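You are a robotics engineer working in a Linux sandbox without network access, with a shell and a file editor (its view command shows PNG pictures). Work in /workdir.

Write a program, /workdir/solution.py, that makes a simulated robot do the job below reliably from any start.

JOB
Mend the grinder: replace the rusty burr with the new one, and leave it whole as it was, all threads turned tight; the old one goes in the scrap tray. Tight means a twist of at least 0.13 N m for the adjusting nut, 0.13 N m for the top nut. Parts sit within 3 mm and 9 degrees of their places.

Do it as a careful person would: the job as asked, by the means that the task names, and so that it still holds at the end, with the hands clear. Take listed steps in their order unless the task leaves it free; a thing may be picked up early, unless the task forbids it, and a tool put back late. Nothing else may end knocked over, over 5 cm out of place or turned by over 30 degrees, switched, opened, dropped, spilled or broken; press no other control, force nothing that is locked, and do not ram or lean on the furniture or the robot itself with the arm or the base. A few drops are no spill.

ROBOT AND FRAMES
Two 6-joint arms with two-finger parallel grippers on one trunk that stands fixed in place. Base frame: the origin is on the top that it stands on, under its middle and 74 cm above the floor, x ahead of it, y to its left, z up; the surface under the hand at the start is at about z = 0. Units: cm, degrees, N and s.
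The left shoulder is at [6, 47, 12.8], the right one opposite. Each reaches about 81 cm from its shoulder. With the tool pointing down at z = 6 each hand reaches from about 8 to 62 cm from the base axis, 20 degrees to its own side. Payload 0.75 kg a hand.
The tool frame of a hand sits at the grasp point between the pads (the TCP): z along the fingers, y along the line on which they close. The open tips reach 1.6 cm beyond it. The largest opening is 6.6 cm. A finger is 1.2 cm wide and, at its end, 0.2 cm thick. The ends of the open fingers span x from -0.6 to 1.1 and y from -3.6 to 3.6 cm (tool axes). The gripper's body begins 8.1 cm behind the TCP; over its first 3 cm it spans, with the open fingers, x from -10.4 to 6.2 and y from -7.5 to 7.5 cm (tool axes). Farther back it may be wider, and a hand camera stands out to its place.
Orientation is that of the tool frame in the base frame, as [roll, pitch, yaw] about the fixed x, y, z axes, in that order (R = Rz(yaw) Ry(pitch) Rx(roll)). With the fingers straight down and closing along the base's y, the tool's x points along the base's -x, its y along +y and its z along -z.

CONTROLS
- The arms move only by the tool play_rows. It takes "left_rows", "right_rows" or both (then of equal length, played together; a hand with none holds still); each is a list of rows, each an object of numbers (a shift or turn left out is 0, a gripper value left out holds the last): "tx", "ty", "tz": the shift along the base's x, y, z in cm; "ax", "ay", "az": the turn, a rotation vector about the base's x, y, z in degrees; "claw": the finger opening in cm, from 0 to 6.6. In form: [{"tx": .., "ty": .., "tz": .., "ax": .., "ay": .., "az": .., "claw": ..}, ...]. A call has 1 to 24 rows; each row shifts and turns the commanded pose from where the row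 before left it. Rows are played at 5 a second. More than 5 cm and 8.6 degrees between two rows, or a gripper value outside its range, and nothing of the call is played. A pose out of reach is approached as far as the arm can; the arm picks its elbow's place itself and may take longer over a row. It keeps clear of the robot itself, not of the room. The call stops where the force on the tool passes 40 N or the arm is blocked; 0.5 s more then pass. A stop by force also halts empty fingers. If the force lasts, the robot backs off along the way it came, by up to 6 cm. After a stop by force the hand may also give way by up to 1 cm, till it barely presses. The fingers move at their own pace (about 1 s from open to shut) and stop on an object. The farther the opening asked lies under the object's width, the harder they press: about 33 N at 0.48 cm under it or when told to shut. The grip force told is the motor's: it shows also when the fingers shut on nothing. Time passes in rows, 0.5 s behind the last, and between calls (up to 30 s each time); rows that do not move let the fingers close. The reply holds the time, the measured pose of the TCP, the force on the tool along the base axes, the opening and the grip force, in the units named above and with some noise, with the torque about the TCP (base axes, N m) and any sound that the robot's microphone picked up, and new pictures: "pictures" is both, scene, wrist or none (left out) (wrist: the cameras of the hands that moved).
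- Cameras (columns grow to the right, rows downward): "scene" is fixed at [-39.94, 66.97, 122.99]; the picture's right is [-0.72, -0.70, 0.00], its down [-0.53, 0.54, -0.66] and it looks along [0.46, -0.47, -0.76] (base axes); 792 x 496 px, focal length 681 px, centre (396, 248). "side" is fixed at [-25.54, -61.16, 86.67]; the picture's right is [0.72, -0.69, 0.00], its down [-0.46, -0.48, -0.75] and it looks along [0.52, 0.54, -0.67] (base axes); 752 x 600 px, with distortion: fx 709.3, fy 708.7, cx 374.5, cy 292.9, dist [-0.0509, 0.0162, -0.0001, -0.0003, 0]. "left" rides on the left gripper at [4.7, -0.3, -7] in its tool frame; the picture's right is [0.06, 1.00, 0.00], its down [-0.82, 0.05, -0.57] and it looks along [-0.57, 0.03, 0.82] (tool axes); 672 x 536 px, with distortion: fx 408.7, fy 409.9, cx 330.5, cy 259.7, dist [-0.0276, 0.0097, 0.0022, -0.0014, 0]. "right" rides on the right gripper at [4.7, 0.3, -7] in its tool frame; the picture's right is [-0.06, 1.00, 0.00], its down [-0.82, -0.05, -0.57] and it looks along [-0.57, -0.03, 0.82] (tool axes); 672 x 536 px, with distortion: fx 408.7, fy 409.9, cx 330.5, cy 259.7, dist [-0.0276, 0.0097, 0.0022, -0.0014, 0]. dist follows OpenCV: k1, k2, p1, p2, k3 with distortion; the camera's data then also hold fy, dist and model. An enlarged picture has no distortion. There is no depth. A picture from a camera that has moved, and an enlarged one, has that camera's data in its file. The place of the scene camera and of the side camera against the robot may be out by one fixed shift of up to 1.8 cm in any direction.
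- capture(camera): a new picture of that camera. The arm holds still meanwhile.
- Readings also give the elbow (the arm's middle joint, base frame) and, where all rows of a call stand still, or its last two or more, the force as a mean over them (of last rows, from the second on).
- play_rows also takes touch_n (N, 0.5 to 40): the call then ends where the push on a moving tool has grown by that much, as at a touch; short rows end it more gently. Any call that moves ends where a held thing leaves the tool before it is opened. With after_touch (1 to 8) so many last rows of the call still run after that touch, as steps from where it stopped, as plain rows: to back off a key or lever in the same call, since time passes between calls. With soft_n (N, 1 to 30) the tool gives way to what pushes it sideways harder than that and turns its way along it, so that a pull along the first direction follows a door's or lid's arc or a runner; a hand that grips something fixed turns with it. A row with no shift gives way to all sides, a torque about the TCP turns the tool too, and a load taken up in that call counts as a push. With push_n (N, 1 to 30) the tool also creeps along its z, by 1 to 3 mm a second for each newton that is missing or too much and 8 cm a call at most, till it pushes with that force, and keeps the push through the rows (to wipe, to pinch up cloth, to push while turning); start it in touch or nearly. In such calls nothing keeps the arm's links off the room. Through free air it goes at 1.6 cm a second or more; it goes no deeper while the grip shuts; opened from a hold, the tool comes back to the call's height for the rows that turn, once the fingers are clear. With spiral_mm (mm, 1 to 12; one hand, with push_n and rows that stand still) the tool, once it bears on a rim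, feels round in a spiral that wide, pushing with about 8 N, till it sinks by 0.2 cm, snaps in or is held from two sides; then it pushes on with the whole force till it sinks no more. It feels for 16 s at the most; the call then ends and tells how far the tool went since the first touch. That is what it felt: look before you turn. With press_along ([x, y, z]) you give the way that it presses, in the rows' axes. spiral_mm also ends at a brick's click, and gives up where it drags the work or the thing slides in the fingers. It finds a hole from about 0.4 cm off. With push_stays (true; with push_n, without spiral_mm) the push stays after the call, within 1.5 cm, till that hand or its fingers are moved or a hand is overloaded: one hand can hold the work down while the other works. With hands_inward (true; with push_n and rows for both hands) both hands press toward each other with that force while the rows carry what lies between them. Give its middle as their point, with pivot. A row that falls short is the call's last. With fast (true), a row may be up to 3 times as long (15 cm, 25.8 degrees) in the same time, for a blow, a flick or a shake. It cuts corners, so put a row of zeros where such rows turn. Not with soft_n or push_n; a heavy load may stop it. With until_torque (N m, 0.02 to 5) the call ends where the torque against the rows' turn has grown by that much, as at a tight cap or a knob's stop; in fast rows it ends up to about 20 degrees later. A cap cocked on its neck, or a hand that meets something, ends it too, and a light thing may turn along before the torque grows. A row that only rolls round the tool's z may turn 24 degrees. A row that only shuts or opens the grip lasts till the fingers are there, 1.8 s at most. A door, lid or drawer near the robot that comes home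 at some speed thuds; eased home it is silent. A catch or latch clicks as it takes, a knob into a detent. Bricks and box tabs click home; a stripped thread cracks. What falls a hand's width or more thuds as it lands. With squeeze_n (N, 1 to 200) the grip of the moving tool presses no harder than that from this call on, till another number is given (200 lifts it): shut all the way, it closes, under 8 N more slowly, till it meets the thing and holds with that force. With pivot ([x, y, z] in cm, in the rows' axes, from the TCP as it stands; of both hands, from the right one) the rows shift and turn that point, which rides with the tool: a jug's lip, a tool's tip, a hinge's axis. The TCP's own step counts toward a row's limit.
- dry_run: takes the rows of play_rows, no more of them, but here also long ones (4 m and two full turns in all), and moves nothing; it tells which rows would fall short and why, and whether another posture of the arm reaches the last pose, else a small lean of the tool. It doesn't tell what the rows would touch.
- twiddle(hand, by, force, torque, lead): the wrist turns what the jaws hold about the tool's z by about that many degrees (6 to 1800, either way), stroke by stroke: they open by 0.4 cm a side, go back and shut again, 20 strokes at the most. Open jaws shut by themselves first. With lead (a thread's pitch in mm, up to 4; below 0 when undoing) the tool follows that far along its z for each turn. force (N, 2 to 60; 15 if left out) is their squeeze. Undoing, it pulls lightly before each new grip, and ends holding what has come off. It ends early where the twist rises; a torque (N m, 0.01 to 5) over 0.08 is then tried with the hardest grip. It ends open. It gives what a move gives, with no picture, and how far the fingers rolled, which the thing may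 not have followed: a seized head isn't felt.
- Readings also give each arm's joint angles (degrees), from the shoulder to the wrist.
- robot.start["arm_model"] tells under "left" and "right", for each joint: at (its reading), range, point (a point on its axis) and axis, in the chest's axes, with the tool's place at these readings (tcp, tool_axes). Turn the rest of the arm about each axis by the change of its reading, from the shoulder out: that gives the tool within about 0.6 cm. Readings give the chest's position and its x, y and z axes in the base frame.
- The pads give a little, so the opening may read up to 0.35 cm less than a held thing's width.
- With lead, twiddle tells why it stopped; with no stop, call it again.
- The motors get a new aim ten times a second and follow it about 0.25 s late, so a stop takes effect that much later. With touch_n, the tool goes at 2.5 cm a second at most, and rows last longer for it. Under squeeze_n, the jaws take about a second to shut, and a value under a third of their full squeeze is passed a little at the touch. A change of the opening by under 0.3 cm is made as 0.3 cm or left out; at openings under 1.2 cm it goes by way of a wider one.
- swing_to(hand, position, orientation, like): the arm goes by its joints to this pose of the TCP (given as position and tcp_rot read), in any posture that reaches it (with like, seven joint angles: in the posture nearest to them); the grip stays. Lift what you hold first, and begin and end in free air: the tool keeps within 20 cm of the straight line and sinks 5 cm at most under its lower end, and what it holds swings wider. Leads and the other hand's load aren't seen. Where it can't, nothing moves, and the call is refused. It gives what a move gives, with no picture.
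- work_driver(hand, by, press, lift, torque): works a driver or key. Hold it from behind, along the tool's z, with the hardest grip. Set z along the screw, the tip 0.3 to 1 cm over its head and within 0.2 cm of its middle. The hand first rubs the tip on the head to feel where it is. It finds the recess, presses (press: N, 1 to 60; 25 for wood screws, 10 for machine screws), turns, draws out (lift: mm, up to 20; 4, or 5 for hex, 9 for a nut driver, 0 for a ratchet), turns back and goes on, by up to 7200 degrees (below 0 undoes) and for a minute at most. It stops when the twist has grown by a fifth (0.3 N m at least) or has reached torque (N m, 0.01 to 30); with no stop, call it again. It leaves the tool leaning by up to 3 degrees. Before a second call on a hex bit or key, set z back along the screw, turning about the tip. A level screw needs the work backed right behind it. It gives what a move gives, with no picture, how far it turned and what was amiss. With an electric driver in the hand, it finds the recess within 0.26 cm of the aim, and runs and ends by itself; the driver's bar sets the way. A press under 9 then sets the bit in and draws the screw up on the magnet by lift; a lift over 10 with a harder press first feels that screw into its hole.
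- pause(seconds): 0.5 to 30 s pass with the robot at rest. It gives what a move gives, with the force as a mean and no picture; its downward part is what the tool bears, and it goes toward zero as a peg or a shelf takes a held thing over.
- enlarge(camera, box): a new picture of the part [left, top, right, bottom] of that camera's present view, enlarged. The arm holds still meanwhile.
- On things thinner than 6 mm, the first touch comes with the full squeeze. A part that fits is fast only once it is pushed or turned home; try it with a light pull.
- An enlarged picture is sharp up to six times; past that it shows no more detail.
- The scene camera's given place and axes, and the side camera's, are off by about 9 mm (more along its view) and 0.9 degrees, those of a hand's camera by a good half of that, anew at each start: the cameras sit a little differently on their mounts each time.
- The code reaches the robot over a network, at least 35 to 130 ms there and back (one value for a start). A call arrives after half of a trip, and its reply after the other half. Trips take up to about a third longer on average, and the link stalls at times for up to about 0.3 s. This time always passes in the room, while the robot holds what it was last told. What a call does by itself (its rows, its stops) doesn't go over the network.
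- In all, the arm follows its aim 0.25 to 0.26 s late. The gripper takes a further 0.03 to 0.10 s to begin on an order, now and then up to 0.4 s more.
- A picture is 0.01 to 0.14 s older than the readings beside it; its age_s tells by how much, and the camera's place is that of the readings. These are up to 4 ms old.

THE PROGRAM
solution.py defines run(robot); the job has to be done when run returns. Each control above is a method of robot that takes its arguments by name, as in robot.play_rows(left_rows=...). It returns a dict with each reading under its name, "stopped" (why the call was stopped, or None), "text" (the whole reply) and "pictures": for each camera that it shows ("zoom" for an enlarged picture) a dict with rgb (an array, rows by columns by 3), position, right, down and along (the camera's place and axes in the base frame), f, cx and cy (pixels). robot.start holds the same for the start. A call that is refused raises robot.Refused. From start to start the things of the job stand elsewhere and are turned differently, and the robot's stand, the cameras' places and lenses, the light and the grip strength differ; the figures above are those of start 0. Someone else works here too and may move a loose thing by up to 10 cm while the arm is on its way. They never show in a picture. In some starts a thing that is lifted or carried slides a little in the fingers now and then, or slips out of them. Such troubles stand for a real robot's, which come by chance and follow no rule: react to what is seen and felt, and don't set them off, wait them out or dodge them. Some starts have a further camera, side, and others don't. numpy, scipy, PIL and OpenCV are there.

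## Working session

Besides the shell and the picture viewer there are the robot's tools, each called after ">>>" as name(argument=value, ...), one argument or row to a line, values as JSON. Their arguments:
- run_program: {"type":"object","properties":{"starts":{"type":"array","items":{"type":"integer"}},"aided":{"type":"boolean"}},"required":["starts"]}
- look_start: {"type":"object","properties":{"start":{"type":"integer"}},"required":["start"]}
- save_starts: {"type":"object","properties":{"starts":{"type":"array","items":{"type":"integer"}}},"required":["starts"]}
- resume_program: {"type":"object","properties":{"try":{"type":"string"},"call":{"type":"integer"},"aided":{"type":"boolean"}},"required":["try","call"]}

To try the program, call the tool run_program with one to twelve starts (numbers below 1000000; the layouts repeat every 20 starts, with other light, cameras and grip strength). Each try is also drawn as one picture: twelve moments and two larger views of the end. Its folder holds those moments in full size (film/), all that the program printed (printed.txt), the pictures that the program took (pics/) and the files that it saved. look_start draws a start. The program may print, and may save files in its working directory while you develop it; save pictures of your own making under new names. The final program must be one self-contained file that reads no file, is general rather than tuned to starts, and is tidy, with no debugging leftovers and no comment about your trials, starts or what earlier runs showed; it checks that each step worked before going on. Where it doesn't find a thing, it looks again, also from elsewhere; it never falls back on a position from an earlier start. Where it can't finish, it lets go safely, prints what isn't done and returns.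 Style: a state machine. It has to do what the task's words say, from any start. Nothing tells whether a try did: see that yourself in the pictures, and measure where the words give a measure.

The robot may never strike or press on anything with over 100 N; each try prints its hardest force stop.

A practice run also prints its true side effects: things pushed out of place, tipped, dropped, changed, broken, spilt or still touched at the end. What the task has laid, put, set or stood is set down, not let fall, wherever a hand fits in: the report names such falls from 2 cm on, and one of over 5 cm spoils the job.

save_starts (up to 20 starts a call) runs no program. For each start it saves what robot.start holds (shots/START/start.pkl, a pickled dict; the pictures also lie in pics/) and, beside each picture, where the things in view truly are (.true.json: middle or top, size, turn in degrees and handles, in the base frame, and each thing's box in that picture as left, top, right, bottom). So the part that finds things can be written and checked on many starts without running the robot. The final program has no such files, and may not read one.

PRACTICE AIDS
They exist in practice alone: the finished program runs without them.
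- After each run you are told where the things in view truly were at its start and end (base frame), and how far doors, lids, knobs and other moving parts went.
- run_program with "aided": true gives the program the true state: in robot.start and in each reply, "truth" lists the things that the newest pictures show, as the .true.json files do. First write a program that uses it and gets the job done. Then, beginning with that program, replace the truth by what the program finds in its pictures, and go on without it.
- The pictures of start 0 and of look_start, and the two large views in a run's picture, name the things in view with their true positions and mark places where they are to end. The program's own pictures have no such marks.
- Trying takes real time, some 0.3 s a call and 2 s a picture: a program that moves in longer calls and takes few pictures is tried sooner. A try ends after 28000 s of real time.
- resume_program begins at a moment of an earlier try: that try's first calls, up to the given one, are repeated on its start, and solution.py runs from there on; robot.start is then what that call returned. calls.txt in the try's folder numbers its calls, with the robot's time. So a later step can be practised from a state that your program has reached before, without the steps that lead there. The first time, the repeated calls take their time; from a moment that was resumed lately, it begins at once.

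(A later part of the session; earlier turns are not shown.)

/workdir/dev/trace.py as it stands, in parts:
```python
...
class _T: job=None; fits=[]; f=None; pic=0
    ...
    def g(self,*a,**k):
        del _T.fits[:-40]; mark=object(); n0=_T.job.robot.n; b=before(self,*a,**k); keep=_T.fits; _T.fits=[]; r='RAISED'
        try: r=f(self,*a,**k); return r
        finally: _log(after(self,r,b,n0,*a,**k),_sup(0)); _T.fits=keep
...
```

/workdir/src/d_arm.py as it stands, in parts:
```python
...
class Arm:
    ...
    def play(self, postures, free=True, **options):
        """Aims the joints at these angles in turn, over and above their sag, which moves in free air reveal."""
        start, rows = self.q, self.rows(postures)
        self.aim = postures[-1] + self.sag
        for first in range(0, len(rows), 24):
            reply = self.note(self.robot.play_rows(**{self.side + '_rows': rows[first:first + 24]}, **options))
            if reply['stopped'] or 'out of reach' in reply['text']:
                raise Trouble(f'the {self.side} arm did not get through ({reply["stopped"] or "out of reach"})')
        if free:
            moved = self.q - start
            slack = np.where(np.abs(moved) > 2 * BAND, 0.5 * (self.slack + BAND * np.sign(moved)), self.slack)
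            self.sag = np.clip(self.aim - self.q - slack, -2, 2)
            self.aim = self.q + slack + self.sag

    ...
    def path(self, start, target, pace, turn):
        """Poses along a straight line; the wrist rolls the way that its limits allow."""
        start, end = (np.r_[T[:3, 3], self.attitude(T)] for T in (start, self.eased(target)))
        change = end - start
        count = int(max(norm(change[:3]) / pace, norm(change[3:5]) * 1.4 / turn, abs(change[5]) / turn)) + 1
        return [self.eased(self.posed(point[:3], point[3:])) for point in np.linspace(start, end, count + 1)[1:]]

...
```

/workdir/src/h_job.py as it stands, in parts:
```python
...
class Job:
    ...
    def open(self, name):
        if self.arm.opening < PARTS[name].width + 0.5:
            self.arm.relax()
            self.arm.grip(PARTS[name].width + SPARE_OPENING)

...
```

```bash
cd /workdir; for s in 0 8 13 14 4 7 9 1; do echo "### $s"; grep -E "tighten" runs/023_start$s/log.txt | cut -c1-330; done
```

```text
### 0
 892 1001   tighten False idle 0.00 Mz 0.01 0.06 0.04 -0.01 0.06 0.02 -0.01 0.06 0.03 0.04 0.04 0.03 0.02 0.03 0.04 0.04 0.01 0.06 0.05 0.03 0.02 0.02 0.06 0.04 0.02 0.03 0.05 0.04 0.02 0.04 0.03 0.01 0.02 0.05 0.05 0.01 0.04 0.03 0.01 0.05 0.04 0.04 
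 933 1040   tighten True idle 0.00 Mz 0.05 0.09 0.03 0.00 0.03 0.03 0.03 0.05 0.01 0.05 0.01 0.03 0.03 0.02 0.06 0.03 0.05 0.03 0.01 0.04 0.03 0.02 0.01 0.03 -0.03 0.04 0.05 -0.01 0.01 0.02 -0.01 0.03 0.34 0.27 0.29 0.31 
1215 1329   tighten False idle 0.00 Mz 0.04 -0.02 0.05 0.04 0.04 0.03 0.05 0.02 0.06 0.04 0.01 0.03 0.02 0.04 0.06 0.06 0.04 0.00 -0.01 0.07 0.07 0.02 0.03 0.03 0.02 0.05 0.04 0.03 0.06 0.03 0.01 0.04 0.00 0.02 0.00 0.00 0.04 0.01 0.01 0.02 0.06 0.00 
1265 1373   tighten False idle 0.00 Mz -0.04 0.04 0.04 0.02 0.02 0.03 0.02 0.05 0.01 0.05 0.03 -0.01 0.02 0.06 0.05 0.07 0.03 0.04 0.07 0.02 0.01 0.02 0.05 0.00 0.05 0.06 0.05 0.03 0.06 0.02 -0.03 0.03 0.05 0.04 0.05 0.07 0.04 0.04 0.06 0.00 0.00 0.01 
1323 1428   tighten True idle 0.00 Mz 0.07 0.05 0.06 0.02 0.02 0.04 0.07 0.03 0.07 0.03 0.06 0.07 0.03 0.03 0.07 0.04 0.02 0.07 0.04 0.03 0.04 0.01 0.01 0.05 0.06 0.03 0.07 0.01 0.02 0.06 0.08 0.12 0.15 0.15 0.12 0.11 0.16 0.20 0.12 0.11 0.23 0.20 0.19 0.11 0.25 0.22 0.18 0.23 
### 8
1039 1072   tighten False idle -0.00 Mz 0.00 0.01 0.04 0.05 0.04 0.04 0.07 0.05 0.02 0.01 0.05 0.05 0.05 0.02 0.05 0.03 0.03 0.02 0.03 0.00 0.07 0.04 0.04 0.05 0.05 0.05 0.02 0.03 0.06 0.02 -0.01 0.03 0.08 0.07 0.03 0.06 0.05 0.03 0.04 0.02 0.04 0.04 0.01 
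1087 1115   tighten True idle -0.00 Mz 0.00 -0.01 0.03 0.04 0.04 0.02 0.04 0.08 0.01 0.05 0.04 0.04 0.04 0.03 0.06 0.08 0.03 0.03 0.02 0.02 0.02 0.02 0.07 0.04 0.01 0.01 0.03 0.01 0.04 -0.02 0.04 0.04 0.03 0.21 0.18 0.17 0.18 0.34 0.39 0.36 0.37 
1628 1717   tighten False idle -0.00 Mz -0.02 0.05 0.00 0.02 0.03 0.02 0.01 0.06 0.06 0.00 0.00 0.02 0.06 0.03 0.05 0.02 0.05 0.02 0.04 0.06 0.01 0.04 0.02 0.03 0.06 0.06 0.04 0.07 0.03 0.06 0.02 0.00 0.04 0.05 0.06 0.03 0.01 0.04 0.02 0.00 0.04 0.03 
1680 1760   tighten False idle -0.00 Mz 0.01 0.02 0.02 0.06 0.02 0.00 0.03 0.04 0.06 0.05 0.04 0.03 0.04 0.05 0.06 0.04 0.03 0.05 0.03 0.02 0.02 0.03 0.03 0.04 0.03 0.02 0.04 0.03 0.04 0.06 0.01 0.02 0.03 0.02 0.05 0.05 0.05 0.03 0.06 0.05 0.08 0.09 0.06 
1735 1808   tighten True idle -0.00 Mz -0.01 0.04 0.01 0.03 0.04 0.04 -0.01 0.07 0.05 0.04 0.02 0.03 0.03 0.01 0.02 0.04 0.01 0.00 0.01 0.05 0.04 0.05 0.04 0.01 0.01 0.04 0.04 0.05 0.02 0.08 0.02 0.03 0.14 0.12 0.09 0.10 0.06 0.21 0.15 0.14 0.14 0.27 0.17 0.16 0.18 0.29 0.25 0.21 0.18 
### 13
 843  918   tighten False idle 0.01 Mz 0.00 0.01 0.00 0.03 0.01 -0.01 0.01 0.01 0.06 0.01 0.07 0.04 0.01 0.04 0.00 0.03 0.02 0.05 0.05 0.01 0.03 0.06 0.04 0.04 0.04 0.03 0.00 0.00 0.02 0.03 0.03 0.01 0.04 0.04 0.00 0.01 0.03 0.04 -0.02 0.02 0.00 0.03 
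 889  961   tighten True idle 0.01 Mz 0.02 0.03 0.01 0.03 -0.03 0.04 0.04 0.04 0.05 0.04 0.02 0.01 0.06 0.06 0.05 0.02 0.06 0.04 0.02 0.02 0.04 0.05 0.06 0.04 0.04 0.04 0.03 0.05 0.05 0.05 0.03 0.34 0.33 0.33 0.30 
1121 1199   tighten False idle 0.03 Mz 0.03 0.03 0.04 0.05 0.04 0.03 0.03 0.04 0.03 0.05 0.04 0.03 0.02 0.03 0.05 0.04 0.02 0.02 0.03 0.08 0.05 0.01 0.06 0.02 0.06 0.08 0.06 0.03 0.03 0.00 0.05 0.05 0.03 0.06 0.05 0.05 0.04 0.05 0.03 0.05 0.03 0.07 
1171 1243   tighten False idle 0.03 Mz -0.03 0.06 0.04 0.00 0.03 0.04 0.01 0.04 0.04 0.05 0.02 0.04 0.04 0.03 0.03 0.04 0.05 0.00 0.05 0.03 0.03 0.03 0.03 0.06 0.03 0.06 0.05 0.04 0.03 0.07 0.06 0.05 0.04 0.05 0.02 -0.02 0.04 0.00 0.04 0.03 0.03 -0.01 
1227 1295   tighten True idle 0.03 Mz -0.03 0.02 0.01 0.04 0.04 0.03 0.06 0.03 0.04 0.05 0.05 0.05 0.03 0.02 -0.01 0.05 -0.02 0.03 0.04 0.02 0.04 0.03 0.07 0.02 0.00 0.05 0.05 0.04 0.05 0.08 0.05 0.15 0.18 0.09 0.14 0.12 0.22 0.22 0.21 0.15 0.26 0.24 0.20 0.13 0.28 0.23 0.21 0.19 
### 14
 915  975   tighten False idle 0.02 Mz 0.00 0.06 0.03 0.01 0.02 -0.01 0.01 -0.01 0.01 0.03 0.00 0.04 0.01 0.01 0.03 0.02 0.05 0.05 0.04 0.06 0.06 0.06 0.05 0.12 0.08 0.05 0.08 0.06 0.06 0.04 0.03 0.05 0.08 0.05 0.03 0.06 0.07 0.04 0.04 0.02 0.03 0.04 0.04 
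 957 1014   tighten True idle 0.02 Mz -0.03 0.06 0.03 0.03 0.03 0.05 0.06 0.04 0.04 0.05 0.01 0.05 0.08 0.04 0.06 0.04 0.05 0.06 0.06 0.04 0.05 0.02 0.06 0.07 0.05 0.00 0.03 0.02 0.01 0.02 0.06 0.05 0.34 0.29 0.28 0.33 
1310 1339   tighten False idle 0.00 Mz 0.02 0.02 0.04 0.03 0.02 0.03 0.04 0.06 0.05 0.03 0.03 0.06 0.03 0.05 0.05 0.05 0.01 0.03 0.02 0.02 0.03 0.02 0.01 0.01 0.02 0.00 0.02 0.03 0.04 0.01 0.03 0.03 0.01 0.01 0.04 0.00 0.04 0.07 0.05 0.02 0.02 0.01 
1361 1383   tighten False idle 0.00 Mz 0.00 0.03 0.03 -0.02 0.04 0.07 0.02 0.02 0.02 0.04 0.05 0.00 0.06 0.01 0.04 0.05 0.06 0.00 0.04 0.01 0.02 0.04 0.08 0.05 0.06 0.03 0.04 0.04 0.04 0.06 0.02 0.01 0.06 0.04 0.00 0.02 0.04 0.04 0.04 0.03 0.03 0.04 0.06 
1411 1427   tighten False idle 0.00 Mz 0.00 0.01 0.05 0.06 0.04 0.02 0.05 0.04 0.05 0.03 0.05 0.05 0.05 0.05 0.04 0.03 0.03 0.08 0.06 0.02 0.04 0.03 0.03 0.01 0.03 0.04 0.01 0.02 0.06 0.01 0.01 0.04 0.01 0.04 0.05 0.01 0.03 0.05 0.06 0.03 0.04 0.01 
1472 1484   tighten True idle 0.00 Mz 0.00 -0.01 0.04 0.02 0.03 0.01 0.05 0.07 0.04 0.02 0.02 0.04 0.03 0.00 0.05 0.02 0.00 0.04 0.05 -0.03 0.02 0.01 0.06 0.04 -0.01 0.06 0.06 0.06 0.04 0.08 0.11 0.07 0.17 0.12 0.10 0.08 0.19 0.15 0.16 0.14 0.21 0.20 0.19 0.14 0.27 0.17 0.15 0.15 0.28 0.21 0.20 0.16 
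### 4
 904 1000   tighten True idle 0.01 Mz 0.02 0.04 -0.03 0.07 0.05 0.02 0.04 0.04 0.04 0.04 0.06 0.05 0.06 0.05 0.03 0.03 0.09 0.01 0.00 0.02 0.07 0.01 0.02 0.04 0.02 0.04 -0.01 -0.02 0.04 0.03 0.02 0.00 0.04 0.35 0.32 0.36 0.36 
1155 1265   tighten False idle 0.02 Mz 0.03 0.01 0.02 0.06 0.01 0.06 0.01 -0.01 0.04 0.03 0.06 0.03 0.06 0.01 0.00 0.00 0.05 0.02 0.03 0.03 0.00 0.04 0.05 0.00 0.03 -0.01 -0.02 0.02 0.02 0.04 0.03 -0.01 0.05 0.04 0.03 0.06 0.05 0.02 0.01 0.03 0.01 0.03 
1205 1310   tighten False idle 0.02 Mz -0.02 0.04 0.02 0.06 0.02 0.03 0.05 0.03 0.05 0.03 0.04 0.02 0.04 0.03 0.07 0.02 0.03 0.02 0.06 0.07 0.00 0.05 0.02 0.04 0.06 0.00 0.01 0.03 0.04 0.02 0.04 0.08 0.01 -0.01 0.01 0.05 0.06 0.05 0.06 0.04 0.03 0.00 
1265 1367   tighten True idle 0.02 Mz -0.04 0.01 0.05 0.05 0.06 0.05 0.02 0.02 0.01 0.06 0.07 0.05 0.05 0.06 0.00 0.04 0.04 0.02 -0.01 0.02 0.02 0.05 0.00 -0.01 0.04 0.04 0.07 0.04 0.03 0.08 0.11 0.15 0.11 0.10 0.08 0.16 0.16 0.13 0.13 0.17 0.16 0.14 0.13 0.17 0.08 0.14 0.15 0.30 0.22 0.23 0.18 
### 7
1043 1097   tighten False idle 0.03 Mz -0.03 0.05 0.01 0.04 0.04 0.07 0.04 0.03 0.05 0.05 0.02 0.04 0.06 0.03 0.01 0.00 0.04 0.03 0.02 0.04 0.03 0.04 0.04 0.00 0.03 0.06 0.05 0.04 0.03 0.04 0.05 0.03 0.02 0.03 0.03 -0.01 0.02 0.00 0.04 0.06 0.02 0.02 
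1079 1131   tighten False idle 0.03 Mz 0.00 0.05 0.03 0.03 0.06 0.01 0.06 0.04 0.05 0.07 0.06 0.03 0.02 0.05 0.03 0.01 0.00 0.03 0.08 0.02 0.14 0.21 0.23 0.23 0.17 0.15 0.17 0.15 0.13 
1091 1144   tighten True idle 0.03 Mz 0.00 0.08 0.49 0.46 0.47 0.47 
1383 1428   tighten False idle -0.00 Mz -0.03 0.03 0.03 0.04 0.06 0.07 0.04 0.04 0.03 0.03 -0.01 0.04 0.04 0.05 0.03 0.02 0.06 0.01 0.06 0.04 0.03 0.05 0.01 0.01 0.01 0.06 0.01 0.05 0.04 0.02 0.05 0.04 0.04 0.01 0.04 0.02 0.07 0.03 0.07 0.02 0.05 0.02 
1431 1470   tighten False idle -0.00 Mz -0.04 0.02 0.02 0.05 0.03 0.06 0.00 0.04 0.00 0.05 0.04 0.05 0.03 0.04 0.04 0.04 0.02 0.02 0.03 0.06 0.01 0.03 0.04 0.01 0.04 0.03 0.09 0.01 0.06 0.03 0.04 0.03 0.04 0.03 0.03 0.03 0.02 0.04 0.04 0.02 0.01 0.00 0.05 
1482 1518   tighten True idle -0.00 Mz -0.02 0.01 0.03 0.08 0.05 0.04 0.06 0.05 0.04 0.09 0.07 0.06 0.08 0.07 0.06 0.09 0.09 0.02 0.05 0.06 0.01 0.01 -0.01 0.05 0.01 0.01 0.05 -0.01 0.04 0.11 0.13 0.11 0.11 0.12 0.15 0.16 0.16 0.13 0.16 0.18 0.17 0.19 0.25 0.23 0.24 0.19 
### 9
 950 1089   tighten False idle 0.02 Mz -0.03 -0.02 0.00 -0.02 0.07 0.04 0.02 0.04 0.02 0.05 0.05 0.04 0.03 0.04 -0.03 0.02 0.05 0.02 0.02 0.03 0.03 0.01 0.01 0.04 0.04 0.03 0.02 0.04 0.02 0.03 0.02 0.03 0.06 0.00 0.00 0.04 0.04 0.03 0.03 0.01 0.05 0.03 
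 992 1128   tighten True idle 0.02 Mz 0.01 0.03 0.03 0.04 0.00 -0.02 -0.01 0.03 0.02 0.07 0.07 0.03 0.01 0.06 0.04 0.04 0.05 0.05 0.03 0.05 0.06 0.02 0.04 0.08 -0.02 0.05 0.04 0.04 0.06 0.08 0.06 0.30 0.29 0.32 0.27 
1266 1381   tighten False idle -0.01 Mz -0.01 0.01 0.06 0.03 0.03 0.03 0.03 0.04 0.05 0.04 0.04 0.05 0.06 0.02 0.03 0.01 0.02 0.03 0.03 -0.01 0.03 0.05 0.03 0.04 0.00 0.01 -0.01 0.01 0.03 0.02 0.03 0.02 0.05 0.04 0.03 0.03 0.04 0.02 0.04 0.05 0.04 0.02 
1315 1424   tighten False idle -0.01 Mz -0.01 -0.01 0.05 0.01 0.01 0.03 -0.01 0.04 0.03 0.01 0.04 0.03 0.06 0.03 0.02 0.03 0.06 0.00 0.02 0.08 -0.01 0.03 0.02 0.03 0.04 0.02 0.06 0.05 0.08 0.04 0.03 0.07 0.06 0.07 0.03 0.03 0.01 0.04 0.07 0.00 0.06 0.05 0.06 
1376 1479   tighten True idle -0.01 Mz 0.02 0.01 0.02 0.04 0.04 0.08 0.03 0.04 0.04 0.07 0.04 0.04 0.03 0.05 0.05 0.04 0.01 0.05 0.08 0.03 0.05 0.02 0.03 -0.01 0.06 0.06 0.04 0.05 0.02 0.04 0.06 0.09 0.10 0.10 0.15 0.16 0.10 0.08 0.17 0.17 0.11 0.14 0.21 0.20 0.16 0.16 0.26 0.25 0.19 0.15 
### 1
 954 1010   tighten False idle -0.02 Mz -0.04 0.02 0.03 0.02 0.04 0.04 0.03 -0.01 0.05 0.06 0.05 0.05 0.04 0.03 -0.03 0.01 0.02 0.02 0.05 0.06 0.05 0.03 0.01 0.04 -0.02 0.01 0.02 0.03 0.02 0.05 0.03 0.03 0.02 0.00 0.00 0.02 0.02 0.04 0.08 0.04 0.02 0.07 0.03 0.01 0.03 0.04 0.05 0.02 0.03 0.07 0.05 0.04 0.03 
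 975 1032   tighten True idle -0.02 Mz 0.02 0.04 0.01 0.03 0.03 0.09 0.13 0.12 0.10 0.10 0.26 0.28 0.28 0.25 
1234 1282   tighten False idle -0.01 Mz 0.03 0.04 0.01 0.04 0.04 0.02 0.08 0.01 0.02 0.01 0.07 0.01 0.00 0.07 0.02 0.03 0.00 0.01 0.02 0.03 0.00 0.01 0.02 0.01 0.02 0.07 0.02 0.05 0.04 0.02 0.00 0.04 0.03 0.00 0.01 0.02 0.02 0.07 0.02 0.05 0.00 0.06 0.06 
1284 1326   tighten False idle -0.01 Mz 0.04 0.02 0.06 0.02 0.04 0.00 0.01 0.03 0.03 0.04 0.04 0.00 0.08 0.01 0.01 0.01 -0.04 0.04 0.02 0.03 0.05 0.03 0.00 0.00 0.04 0.02 0.04 0.01 0.05 0.07 0.04 -0.01 0.04 0.01 0.05 0.06 -0.01 0.00 -0.02 0.04 0.04 0.06 0.06 
1347 1384   tighten True idle -0.01 Mz 0.00 0.03 0.06 0.05 0.03 0.05 0.06 0.06 0.01 0.06 0.05 0.06 0.01 0.03 0.04 0.05 0.04 0.02 0.01 0.02 0.04 0.05 0.02 0.01 0.02 0.05 0.02 -0.01 0.02 0.06 -0.02 0.07 0.10 0.09 0.02 0.02 0.09 0.07 0.10 0.11 0.12 0.11 0.07 0.10 0.18 0.13 0.12 0.07 0.22 0.17 0.14 0.12 0.25 0.24 0.19 0.18 
```

```bash
cd /workdir && ls runs/023_start0 runs/023_start0/film | head -40; cat runs/023_start0/printed.txt; cat dev/lg.sh; cat dev/rec.py
```

```text
runs/023_start0:
calls.txt
film
film.png
log.pkl
log.txt
pics
printed.txt
solution.py

runs/023_start0/film:
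00_0s.png
01_42s.png
02_118s.png
03_170s.png
04_243s.png
05_332s.png
06_510s.png
07_699s.png
08_863s.png
09_1009s.png
10_1242s.png
11_1448s.png
Trouble: the top nut is not where it was.
The grinder is whole with its new burr, both nuts are tight, and the rusty burr is in the tray.
# lg.sh run from to [exclude-regex]
awk -v a=$2 -v b=$3 '$1>=a && $1<=b' /workdir/runs/$1/log.txt | grep -v "allows True" | grep -Ev "${4:-sight d|settle n[0-5] }" | sed -E 's/^ *([0-9]+) +[0-9]+ +/\1 /; s/ +/ /g; s/([^0-9])0\./\1./g; s/\.0 / /g; s/\[ /[/g; s/ \]/]/g; s/adjusting nut/adj/; s/ miss//; s/ True//' | cut -c1-${W:-175}
import pickle as _pk, time as _time
class Rec:
    """dev wrapper: logs every call and reply"""
    def __init__(s, robot):
        s._r=robot; s.Refused=robot.Refused; s.start=robot.start; s.log=[]; s.n=0
        s._add('start',{},robot.start)
    def _add(s,name,kw,r):
        q={k:v for k,v in r.items() if k!='pictures'}
        q['pictures']={c:{k:v for k,v in p.items() if k!='rgb'} for c,p in (r.get('pictures') or {}).items()}
        s.log.append((s.n,name,kw,q))
        with open('log.pkl','ab') as f: _pk.dump(s.log[-1],f)
    def __getattr__(s,name):
        f=getattr(s._r,name)
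        def g(**kw):
            s.n+=1
            t0=_time.time(); r=f(**kw); r['real']=_time.time()-t0; s._add(name,kw,r); return r
        return g
```

```bash
cd /workdir && cat > dev/tt.py <<'E'
# truth timeline: python dev/tt.py RUN name [from to]
import pickle,sys,numpy as np
def load(run):
    out=[]
    with open(f'/workdir/runs/{run}/log.pkl','rb') as f:
        while True:
            try: out.append(pickle.load(f))
            except EOFError: return out
if __name__=='__main__':
    L=load(sys.argv[1]); name=sys.argv[2]; a,b=(int(sys.argv[3]),int(sys.argv[4])) if len(sys.argv)>3 else (0,1e9)
    last=None
    for n,c,kw,r in L:
        if a<=n<=b and r.get('truth') and c in('capture','enlarge','start'):
            T={t['name']:t for t in r['truth']}
            if name in T:
                t=T[name]; g=T.get('grinder')
                s=(t.get('centre'),t.get('foot_top_z'),t['yaw'],t.get('tilt'),g and g['yaw'])
                if s!=last: print(n,*s)
                last=s
E
python dev/tt.py 023_start13 "grinder crank" 950 1300; grep -E "==" runs/023_start13/log.txt | tail -12; python - <<'E'
import sys; sys.path.insert(0,'/workdir/dev')
from tt import load
L=load('023_start13')
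for t in L[0][3]['truth']: print(t)
E
```

```text
956 [41.8, -28.1, 4.7] [2.7, 6.7] 90.0 0 -84.0
961 [15.0, -16.1, 22.8] [20.9, 24.8] -84.0 0 -84.0
962 [15.0, -16.1, 22.8] [20.8, 24.8] -84.0 0 -84.0
965 [14.7, -16.1, 21.0] [19.0, 23.0] -84.0 1 -84.0
982 [14.7, -16.3, 17.7] [15.2, 20.2] -84.0 6 -84.0
1074 [14.7, -16.3, 17.7] [15.2, 20.1] -84.0 5 -84.0
1125 [14.6, -16.2, 17.8] [15.5, 20.1] -86.0 3 -84.0
1175 [14.4, -16.2, 17.9] [15.8, 20.0] -87.0 1 -84.0
1230 [14.2, -16.2, 17.9] [16.0, 19.9] -90.0 0 -84.0
 636  712 == fit_on cover
 682  748 == pick_up adjusting nut
 702  768 == fit_on adjusting nut
 734  795 == screw_on adjusting nut
 892  963 == pick_up collar
 909  984 == fit_on collar
 937 1008 == pick_up crank
 956 1028 == fit_on crank
 982 1054 == pick_up top nut
1002 1076 == fit_on top nut
1027 1096 == screw_on top nut
1230 1296 == inspect top nut
{'name': 'grinder', 'centre': [13.7, -11.7, 9.3], 'size': [13.6, 14.2, 18.6], 'yaw': -82.0, 'tilt': 0, 'foot_top_z': [0.0, 18.6]}
{'name': 'burr', 'centre': [39.1, -13.9, 1.8], 'size': [3.5, 3.5, 3.6], 'yaw': 168.0, 'tilt': 0, 'foot_top_z': [0.0, 3.6]}
{'name': 'hopper cover', 'centre': [14.0, -11.7, 12.2], 'size': [10.0, 10.0, 3.7], 'yaw': -82.0, 'tilt': 0, 'foot_top_z': [10.3, 14.0]}
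{'name': 'locking collar', 'centre': [14.0, -11.7, 15.5], 'size': [2.8, 2.8, 0.9], 'yaw': -82.0, 'tilt': 0, 'foot_top_z': [15.1, 16.0]}
{'name': 'grinder crank', 'centre': [14.6, -15.9, 17.9], 'size': [11.1, 2.6, 3.9], 'yaw': -82.0, 'tilt': 0, 'foot_top_z': [16.0, 19.9]}
{'name': 'adjusting nut', 'centre': [14.0, -11.7, 14.6], 'size': [4.2, 4.2, 1.1], 'yaw': -82.0, 'tilt': 0, 'foot_top_z': [14.0, 15.1]}
{'name': 'top nut', 'centre': [14.0, -11.7, 18.4], 'size': [2.5, 2.5, 2.0], 'yaw': -82.0, 'tilt': 0, 'foot_top_z': [17.4, 19.4]}
{'name': 'boxmill scrap', 'top': [29.1, -27.0, 0.4], 'size': [10.4, 10.4], 'yaw': -88.0}
{'name': 'scrap tray', 'centre': [29.1, -27.0, 1.1], 'size': [11.0, 11.0, 2.2], 'yaw': -88.0, 'tilt': 0, 'foot_top_z': [0.0, 2.2]}
{'name': 'leaflet', 'centre': [51.7, 21.3, 13.3], 'size': [42.0, 19.3, 26.5], 'yaw': -78.0, 'tilt': 0, 'foot_top_z': [0.0, 26.5]}
```

View /workdir/runs/023_start8/film.png

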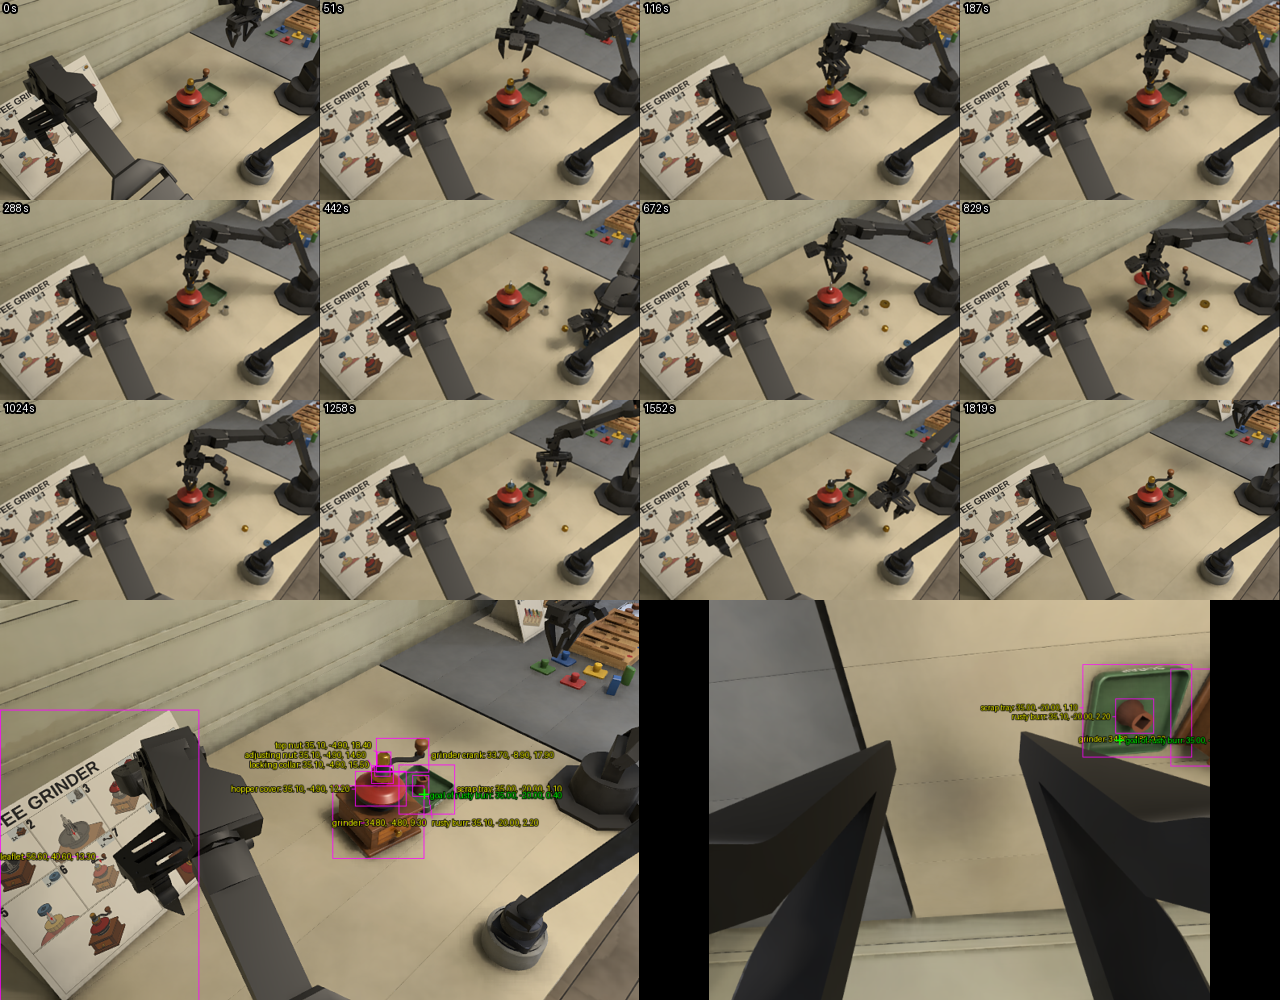

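```bash
cd /workdir && for s in 0 8 14 7 9 1; do echo "### $s"; grep -E "Trouble" runs/023_start$s/log.txt | sed -E 's/ +/ /g; s/the commanded pose is now the measured one//; s/arm did not get through//' | cut -c1-150; done; echo; bash dev/lg.sh 023_start8 0 2000 | grep -E "^[0-9]+ ==" | tr '\n' ';'
```

```text
### 0
1050 1157 -- pick_up left Trouble('the top nut is not where it was') grinder [ 16.94 7.86 273.92] T[[16.2, 7.9] z0.0 y-89.0 t0] 
### 8
 142 211 -- unscrew right Trouble('the right  (stopped in row 7 (right hand): the held thing left the tool; )') grinder [ 35.16 -3.28 267.18] T[[34.2,
 505 607 -- lift_off right Trouble('the right  (stopped in row 1 (right hand): the held thing left the tool; )') grinder [ 35.3 -3.86 266.85] T[[34.3,
1103 1135 -- pick_up right Trouble('the collar is not where it was') grinder [ 35.55 -4.01 261.58] T[[34.5, -4.4] z0.0 y-99.0 t0] 
1198 1246 -- pick_up right Trouble('the crank is not where it was') grinder [ 35.46 -4.07 261.67] T[[34.5, -4.4] z0.0 y-99.0 t0] 
1242 1303 -- pick_up right Trouble('the crank is not where it was') grinder [ 35.54 -4.11 261.97] T[[34.5, -4.4] z0.0 y-99.0 t0] 
1288 1368 -- pick_up right Trouble('the crank is not where it was') grinder [ 35.58 -4.05 262. ] T[[34.5, -4.4] z0.0 y-99.0 t0] 
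1333 1428 -- pick_up right Trouble('the crank is not where it was') grinder [ 35.6 -3.96 261.91] T[[34.5, -4.4] z0.0 y-99.0 t0] 
1444 1545 -- pick_up right Trouble('the right  (stopped in row 4 (right hand): the held thing left the tool; )') grinder [ 35.52 -4.07 262.1 ] T[[34.5
### 14
 721 769 -- fit_on left Trouble('the left  (stopped in row 8 (left hand): the held thing left the tool; )') grinder [ 22.08 15.39 -53.95] T[[21.7, 15.
1061 1099 -- pick_up left Trouble('the crank is not where it was') grinder [ 22.06 15.5 -53.49] T[[21.8, 15.0] z0.0 y-54.0 t0] 
### 7
 170 250 -- park left Trouble('the top nut is not where it was') grinder [ 17.04 0.85 229.53] T[[16.4, 1.1] z0.0 y-131.0 t0] 
 863 913 -- screw_on left Trouble('the left  (stopped in row 4 (left hand): the torque grew by the amount asked; )') grinder [ 16.67 1.12 227.76] T[[1
 928 980 -- screw_on left Trouble('the left  (stopped in row 4 (left hand): the torque grew by the amount asked; )') grinder [ 16.67 1.34 227.68] T[[1
1208 1255 -- pick_up left Trouble('the top nut is not where it was') grinder [ 16.28 1.38 220.65] T[[15.7, 1.5] z0.0 y-142.0 t0] 
### 9
 156 269 -- park left Trouble('the left  (stopped in row 6 (left hand): the held thing left the tool; )') grinder [ 19.36 16.3 225.47] T[[18.9, 16.5] 
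 713 843 -- pick_up left Trouble('the left  (stopped in row 4 (left hand): the held thing left the tool; )') grinder [ 19.18 16.17 225.78] T[[18.9, 16
### 1
 818 862 -- screw_on left Trouble('the left  (stopped in row 11 (left hand): the torque grew by the amount asked; )') grinder [ 29.16 11.03 -42.17] T[

0 == survey top nut;34 == unscrew top nut;142 == recover top nut;150 == take_stock top nut;155 == unscrew top nut;231 == lift_off top nut;250 == park top nut;270 == lift_off crank;300 == park crank;318 == lift_off collar;357 == park collar;376 == unscrew adj;481 == lift_off adj;505 == recover adj;514 == take_stock cover;519 == lift_off adj;554 == park adj;572 == lift_off cover;626 == park cover;646 == lift_off rusty burr;705 == scrap rusty burr;726 == pick_up burr;744 == fit_on burr;798 == pick_up cover;817 == fit_on cover;870 == pick_up adj;893 == fit_on adj;926 == screw_on adj;1090 == pick_up collar;1103 == recover adj;1127 == take_stock adj;1132 == search adj;1136 == pick_up collar;1153 == fit_on collar;1184 == pick_up crank;1198 == recover collar;1222 == take_stock collar;1227 == search collar;1231 == pick_up crank;1242 == recover collar;1266 == take_stock collar;1272 == search collar;1276 == pick_up crank;1288 == recover collar;1312 == take_stock collar;1317 == search collar;1321 == pick_up crank;1333 == recover collar;1357 == take_stock collar;1362 == search collar;1366 == pick_up crank;1386 == fit_on crank;1419 == pick_up top nut;1444 == recover top nut;1466 == take_stock crank;1471 == search crank;1475 == pick_up top nut;1491 == fit_on top nut;1521 == screw_on top nut;1738 == inspect top nut;
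```

```bash
cd /workdir && bash dev/lg.sh 023_start8 1184 1242 "sight d|settle n|creep|gauge"; echo; bash dev/lg.sh 023_start8 1362 1386 "sight d|settle n|creep|gauge"; echo; bash dev/lg.sh 023_start8 1090 1103 "sight d|settle n|creep|gauge";  bash dev/lg.sh 023_start8 1132 1146 "sight d|settle n|creep|gauge"; grep -h "spot crank\|spot collar" runs/023_start8/log.txt | head -2 | cut -c1-200
```

```text
1184 -- fit_on right grinder [35.46 -4.07 261.67] T[[34.5, -4.4] z y-99 t0] 
1184 == pick_up crank
1191 spot crank r2 [35.79 -32.01 .03] y-45 t d[-.03 -. .07 .41] T[[37.5, -35.5] z y-46 t0] .89/178
1198 spot crank r2 False [35.79 -32.01 .03] y-45 t d[. -. . .] T[[37.5, -35.5] z y-46 t0] .56/135
1198 spot crank r12 False [35.79 -32.01 .03] y-45 t d[. -. . .] T[[37.5, -35.5] z y-46 t0] .56/135
1198 -- pick_up right Trouble('the crank is not where it was') grinder [35.46 -4.07 261.67] T[[34.5, -4.4] z y-99 t0] 
1198 == recover collar
1222 -- recover right grinder [35.46 -4.07 261.67] T[[34.5, -4.4] z y-99 t0] 
1222 == take_stock collar
1227 -- take_stock right grinder [35.54 -4.11 261.97] T[[34.5, -4.4] z y-99 t0] 
1227 == search collar
1231 spot crank r36 [36.01 -32.2 -.01] y-45 t d[.29 .02 -.04 -.13] T[[37.5, -35.5] z y-46 t0] .97/67
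1231 -- search right grinder [35.54 -4.11 261.97] T[[34.5, -4.4] z y-99 t0] 
1231 == pick_up crank
1236 spot crank r2 [35.89 -32.02 .07] y-45 t d[-.21 .05 .08 .28] T[[37.5, -35.5] z y-46 t0] .90/173
1242 spot crank r2 False [35.89 -32.02 .07] y-45 t d[-. . . -.] T[[37.5, -35.5] z y-46 t0] .57/113
1242 spot crank r12 False [35.89 -32.02 .07] y-45 t d[-. . . -.] T[[37.5, -35.5] z y-46 t0] .57/113
1242 -- pick_up right Trouble('the crank is not where it was') grinder [35.54 -4.11 261.97] T[[34.5, -4.4] z y-99 t0] 
1242 == recover collar

1362 -- take_stock right grinder [35.56 -4.04 262.02] T[[34.5, -4.4] z y-99 t0] 
1362 == search collar
1366 spot crank r36 [36.05 -32.15 -.03] y-45 t d[.27 .02 -.03 -.25] T[[37.5, -35.5] z y-46 t0] .97/68
1366 -- search right grinder [35.56 -4.04 262.02] T[[34.5, -4.4] z y-99 t0] 
1366 == pick_up crank
1371 spot crank r2 [35.89 -32.02 .01] y-45 t d[-.2 -.02 .04 .33] T[[37.5, -35.5] z y-46 t0] .89/174
1377 spot crank r2 [35.87 -31.98 -.04] y-45 t d[-.04 .01 -.05 .08] T[[37.5, -35.5] z y-46 t0] .88/216
1384 close w2.48 g33 F[-.2 -.5 1.] roll -67 
1386 hold d[-.05 -.01 -.03 .11 -.54 .44] on [27.63 4. 2.97] y54 t.6 T[[37.4, -35.4] z3 y-46 t0] .95/181
1386 -- pick_up right grinder [35.56 -4.04 262.02] T[[34.5, -4.4] z y-99 t0] 
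1386 == fit_on crank

1090 -- screw_on right grinder [35.55 -4.01 261.58] T[[34.5, -4.4] z y-99 t0] 
1090 == pick_up collar
1097 spot collar r2 [4.12 -13.75 .24] y-88 t d[-.19 -. .1 2.29] T[[3.4, -13.9] z y-91 t0] .99/90
1103 spot collar r2 False [4.12 -13.75 .24] y-88 t d[-. . . -.] T[[-6.5, -14.8] z y-84 t0] .07/122
1103 spot collar r12 False [4.12 -13.75 .24] y-88 t d[-. . . -.] T[[-6.5, -14.8] z y-84 t0] .33/49
1103 -- pick_up right Trouble('the collar is not where it was') grinder [35.55 -4.01 261.58] T[[34.5, -4.4] z y-99 t0] 
1103 == recover adj
1132 -- take_stock right grinder [35.61 -4.02 261.77] T[[34.5, -4.4] z y-99 t0] 
1132 == search adj
1136 spot collar r36 [-5.45 -14.72 .24] y-87 t d[.61 -9.6 -. .93] T[[-6.5, -14.8] z y-84 t0] 1.00/26
1136 -- search right grinder [35.61 -4.02 261.77] T[[34.5, -4.4] z y-99 t0] 
1136 == pick_up collar
1141 spot collar r2 [-5.86 -14.71 .26] y-81 t d[-.03 -.41 .02 5.63] T[[-6.5, -14.8] z y-84 t0] 1.00/87
 318  393   spot crank r2 True [ 35.82 -32.03  -0.04] y-45 t0.0 d[ 0.01  0.01 -0.03 -0.13] T[[37.5, -35.5] z0.0 y-46.0 t0] 0.92/190
 376  446   spot collar r2 True [  4.13 -13.95   0.15] y-90 t0.0 d[0.01 0.02 0.03 0.66] T[[3.4, -13.9] z0.0 y-91.0 t0] 0.97/117
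```

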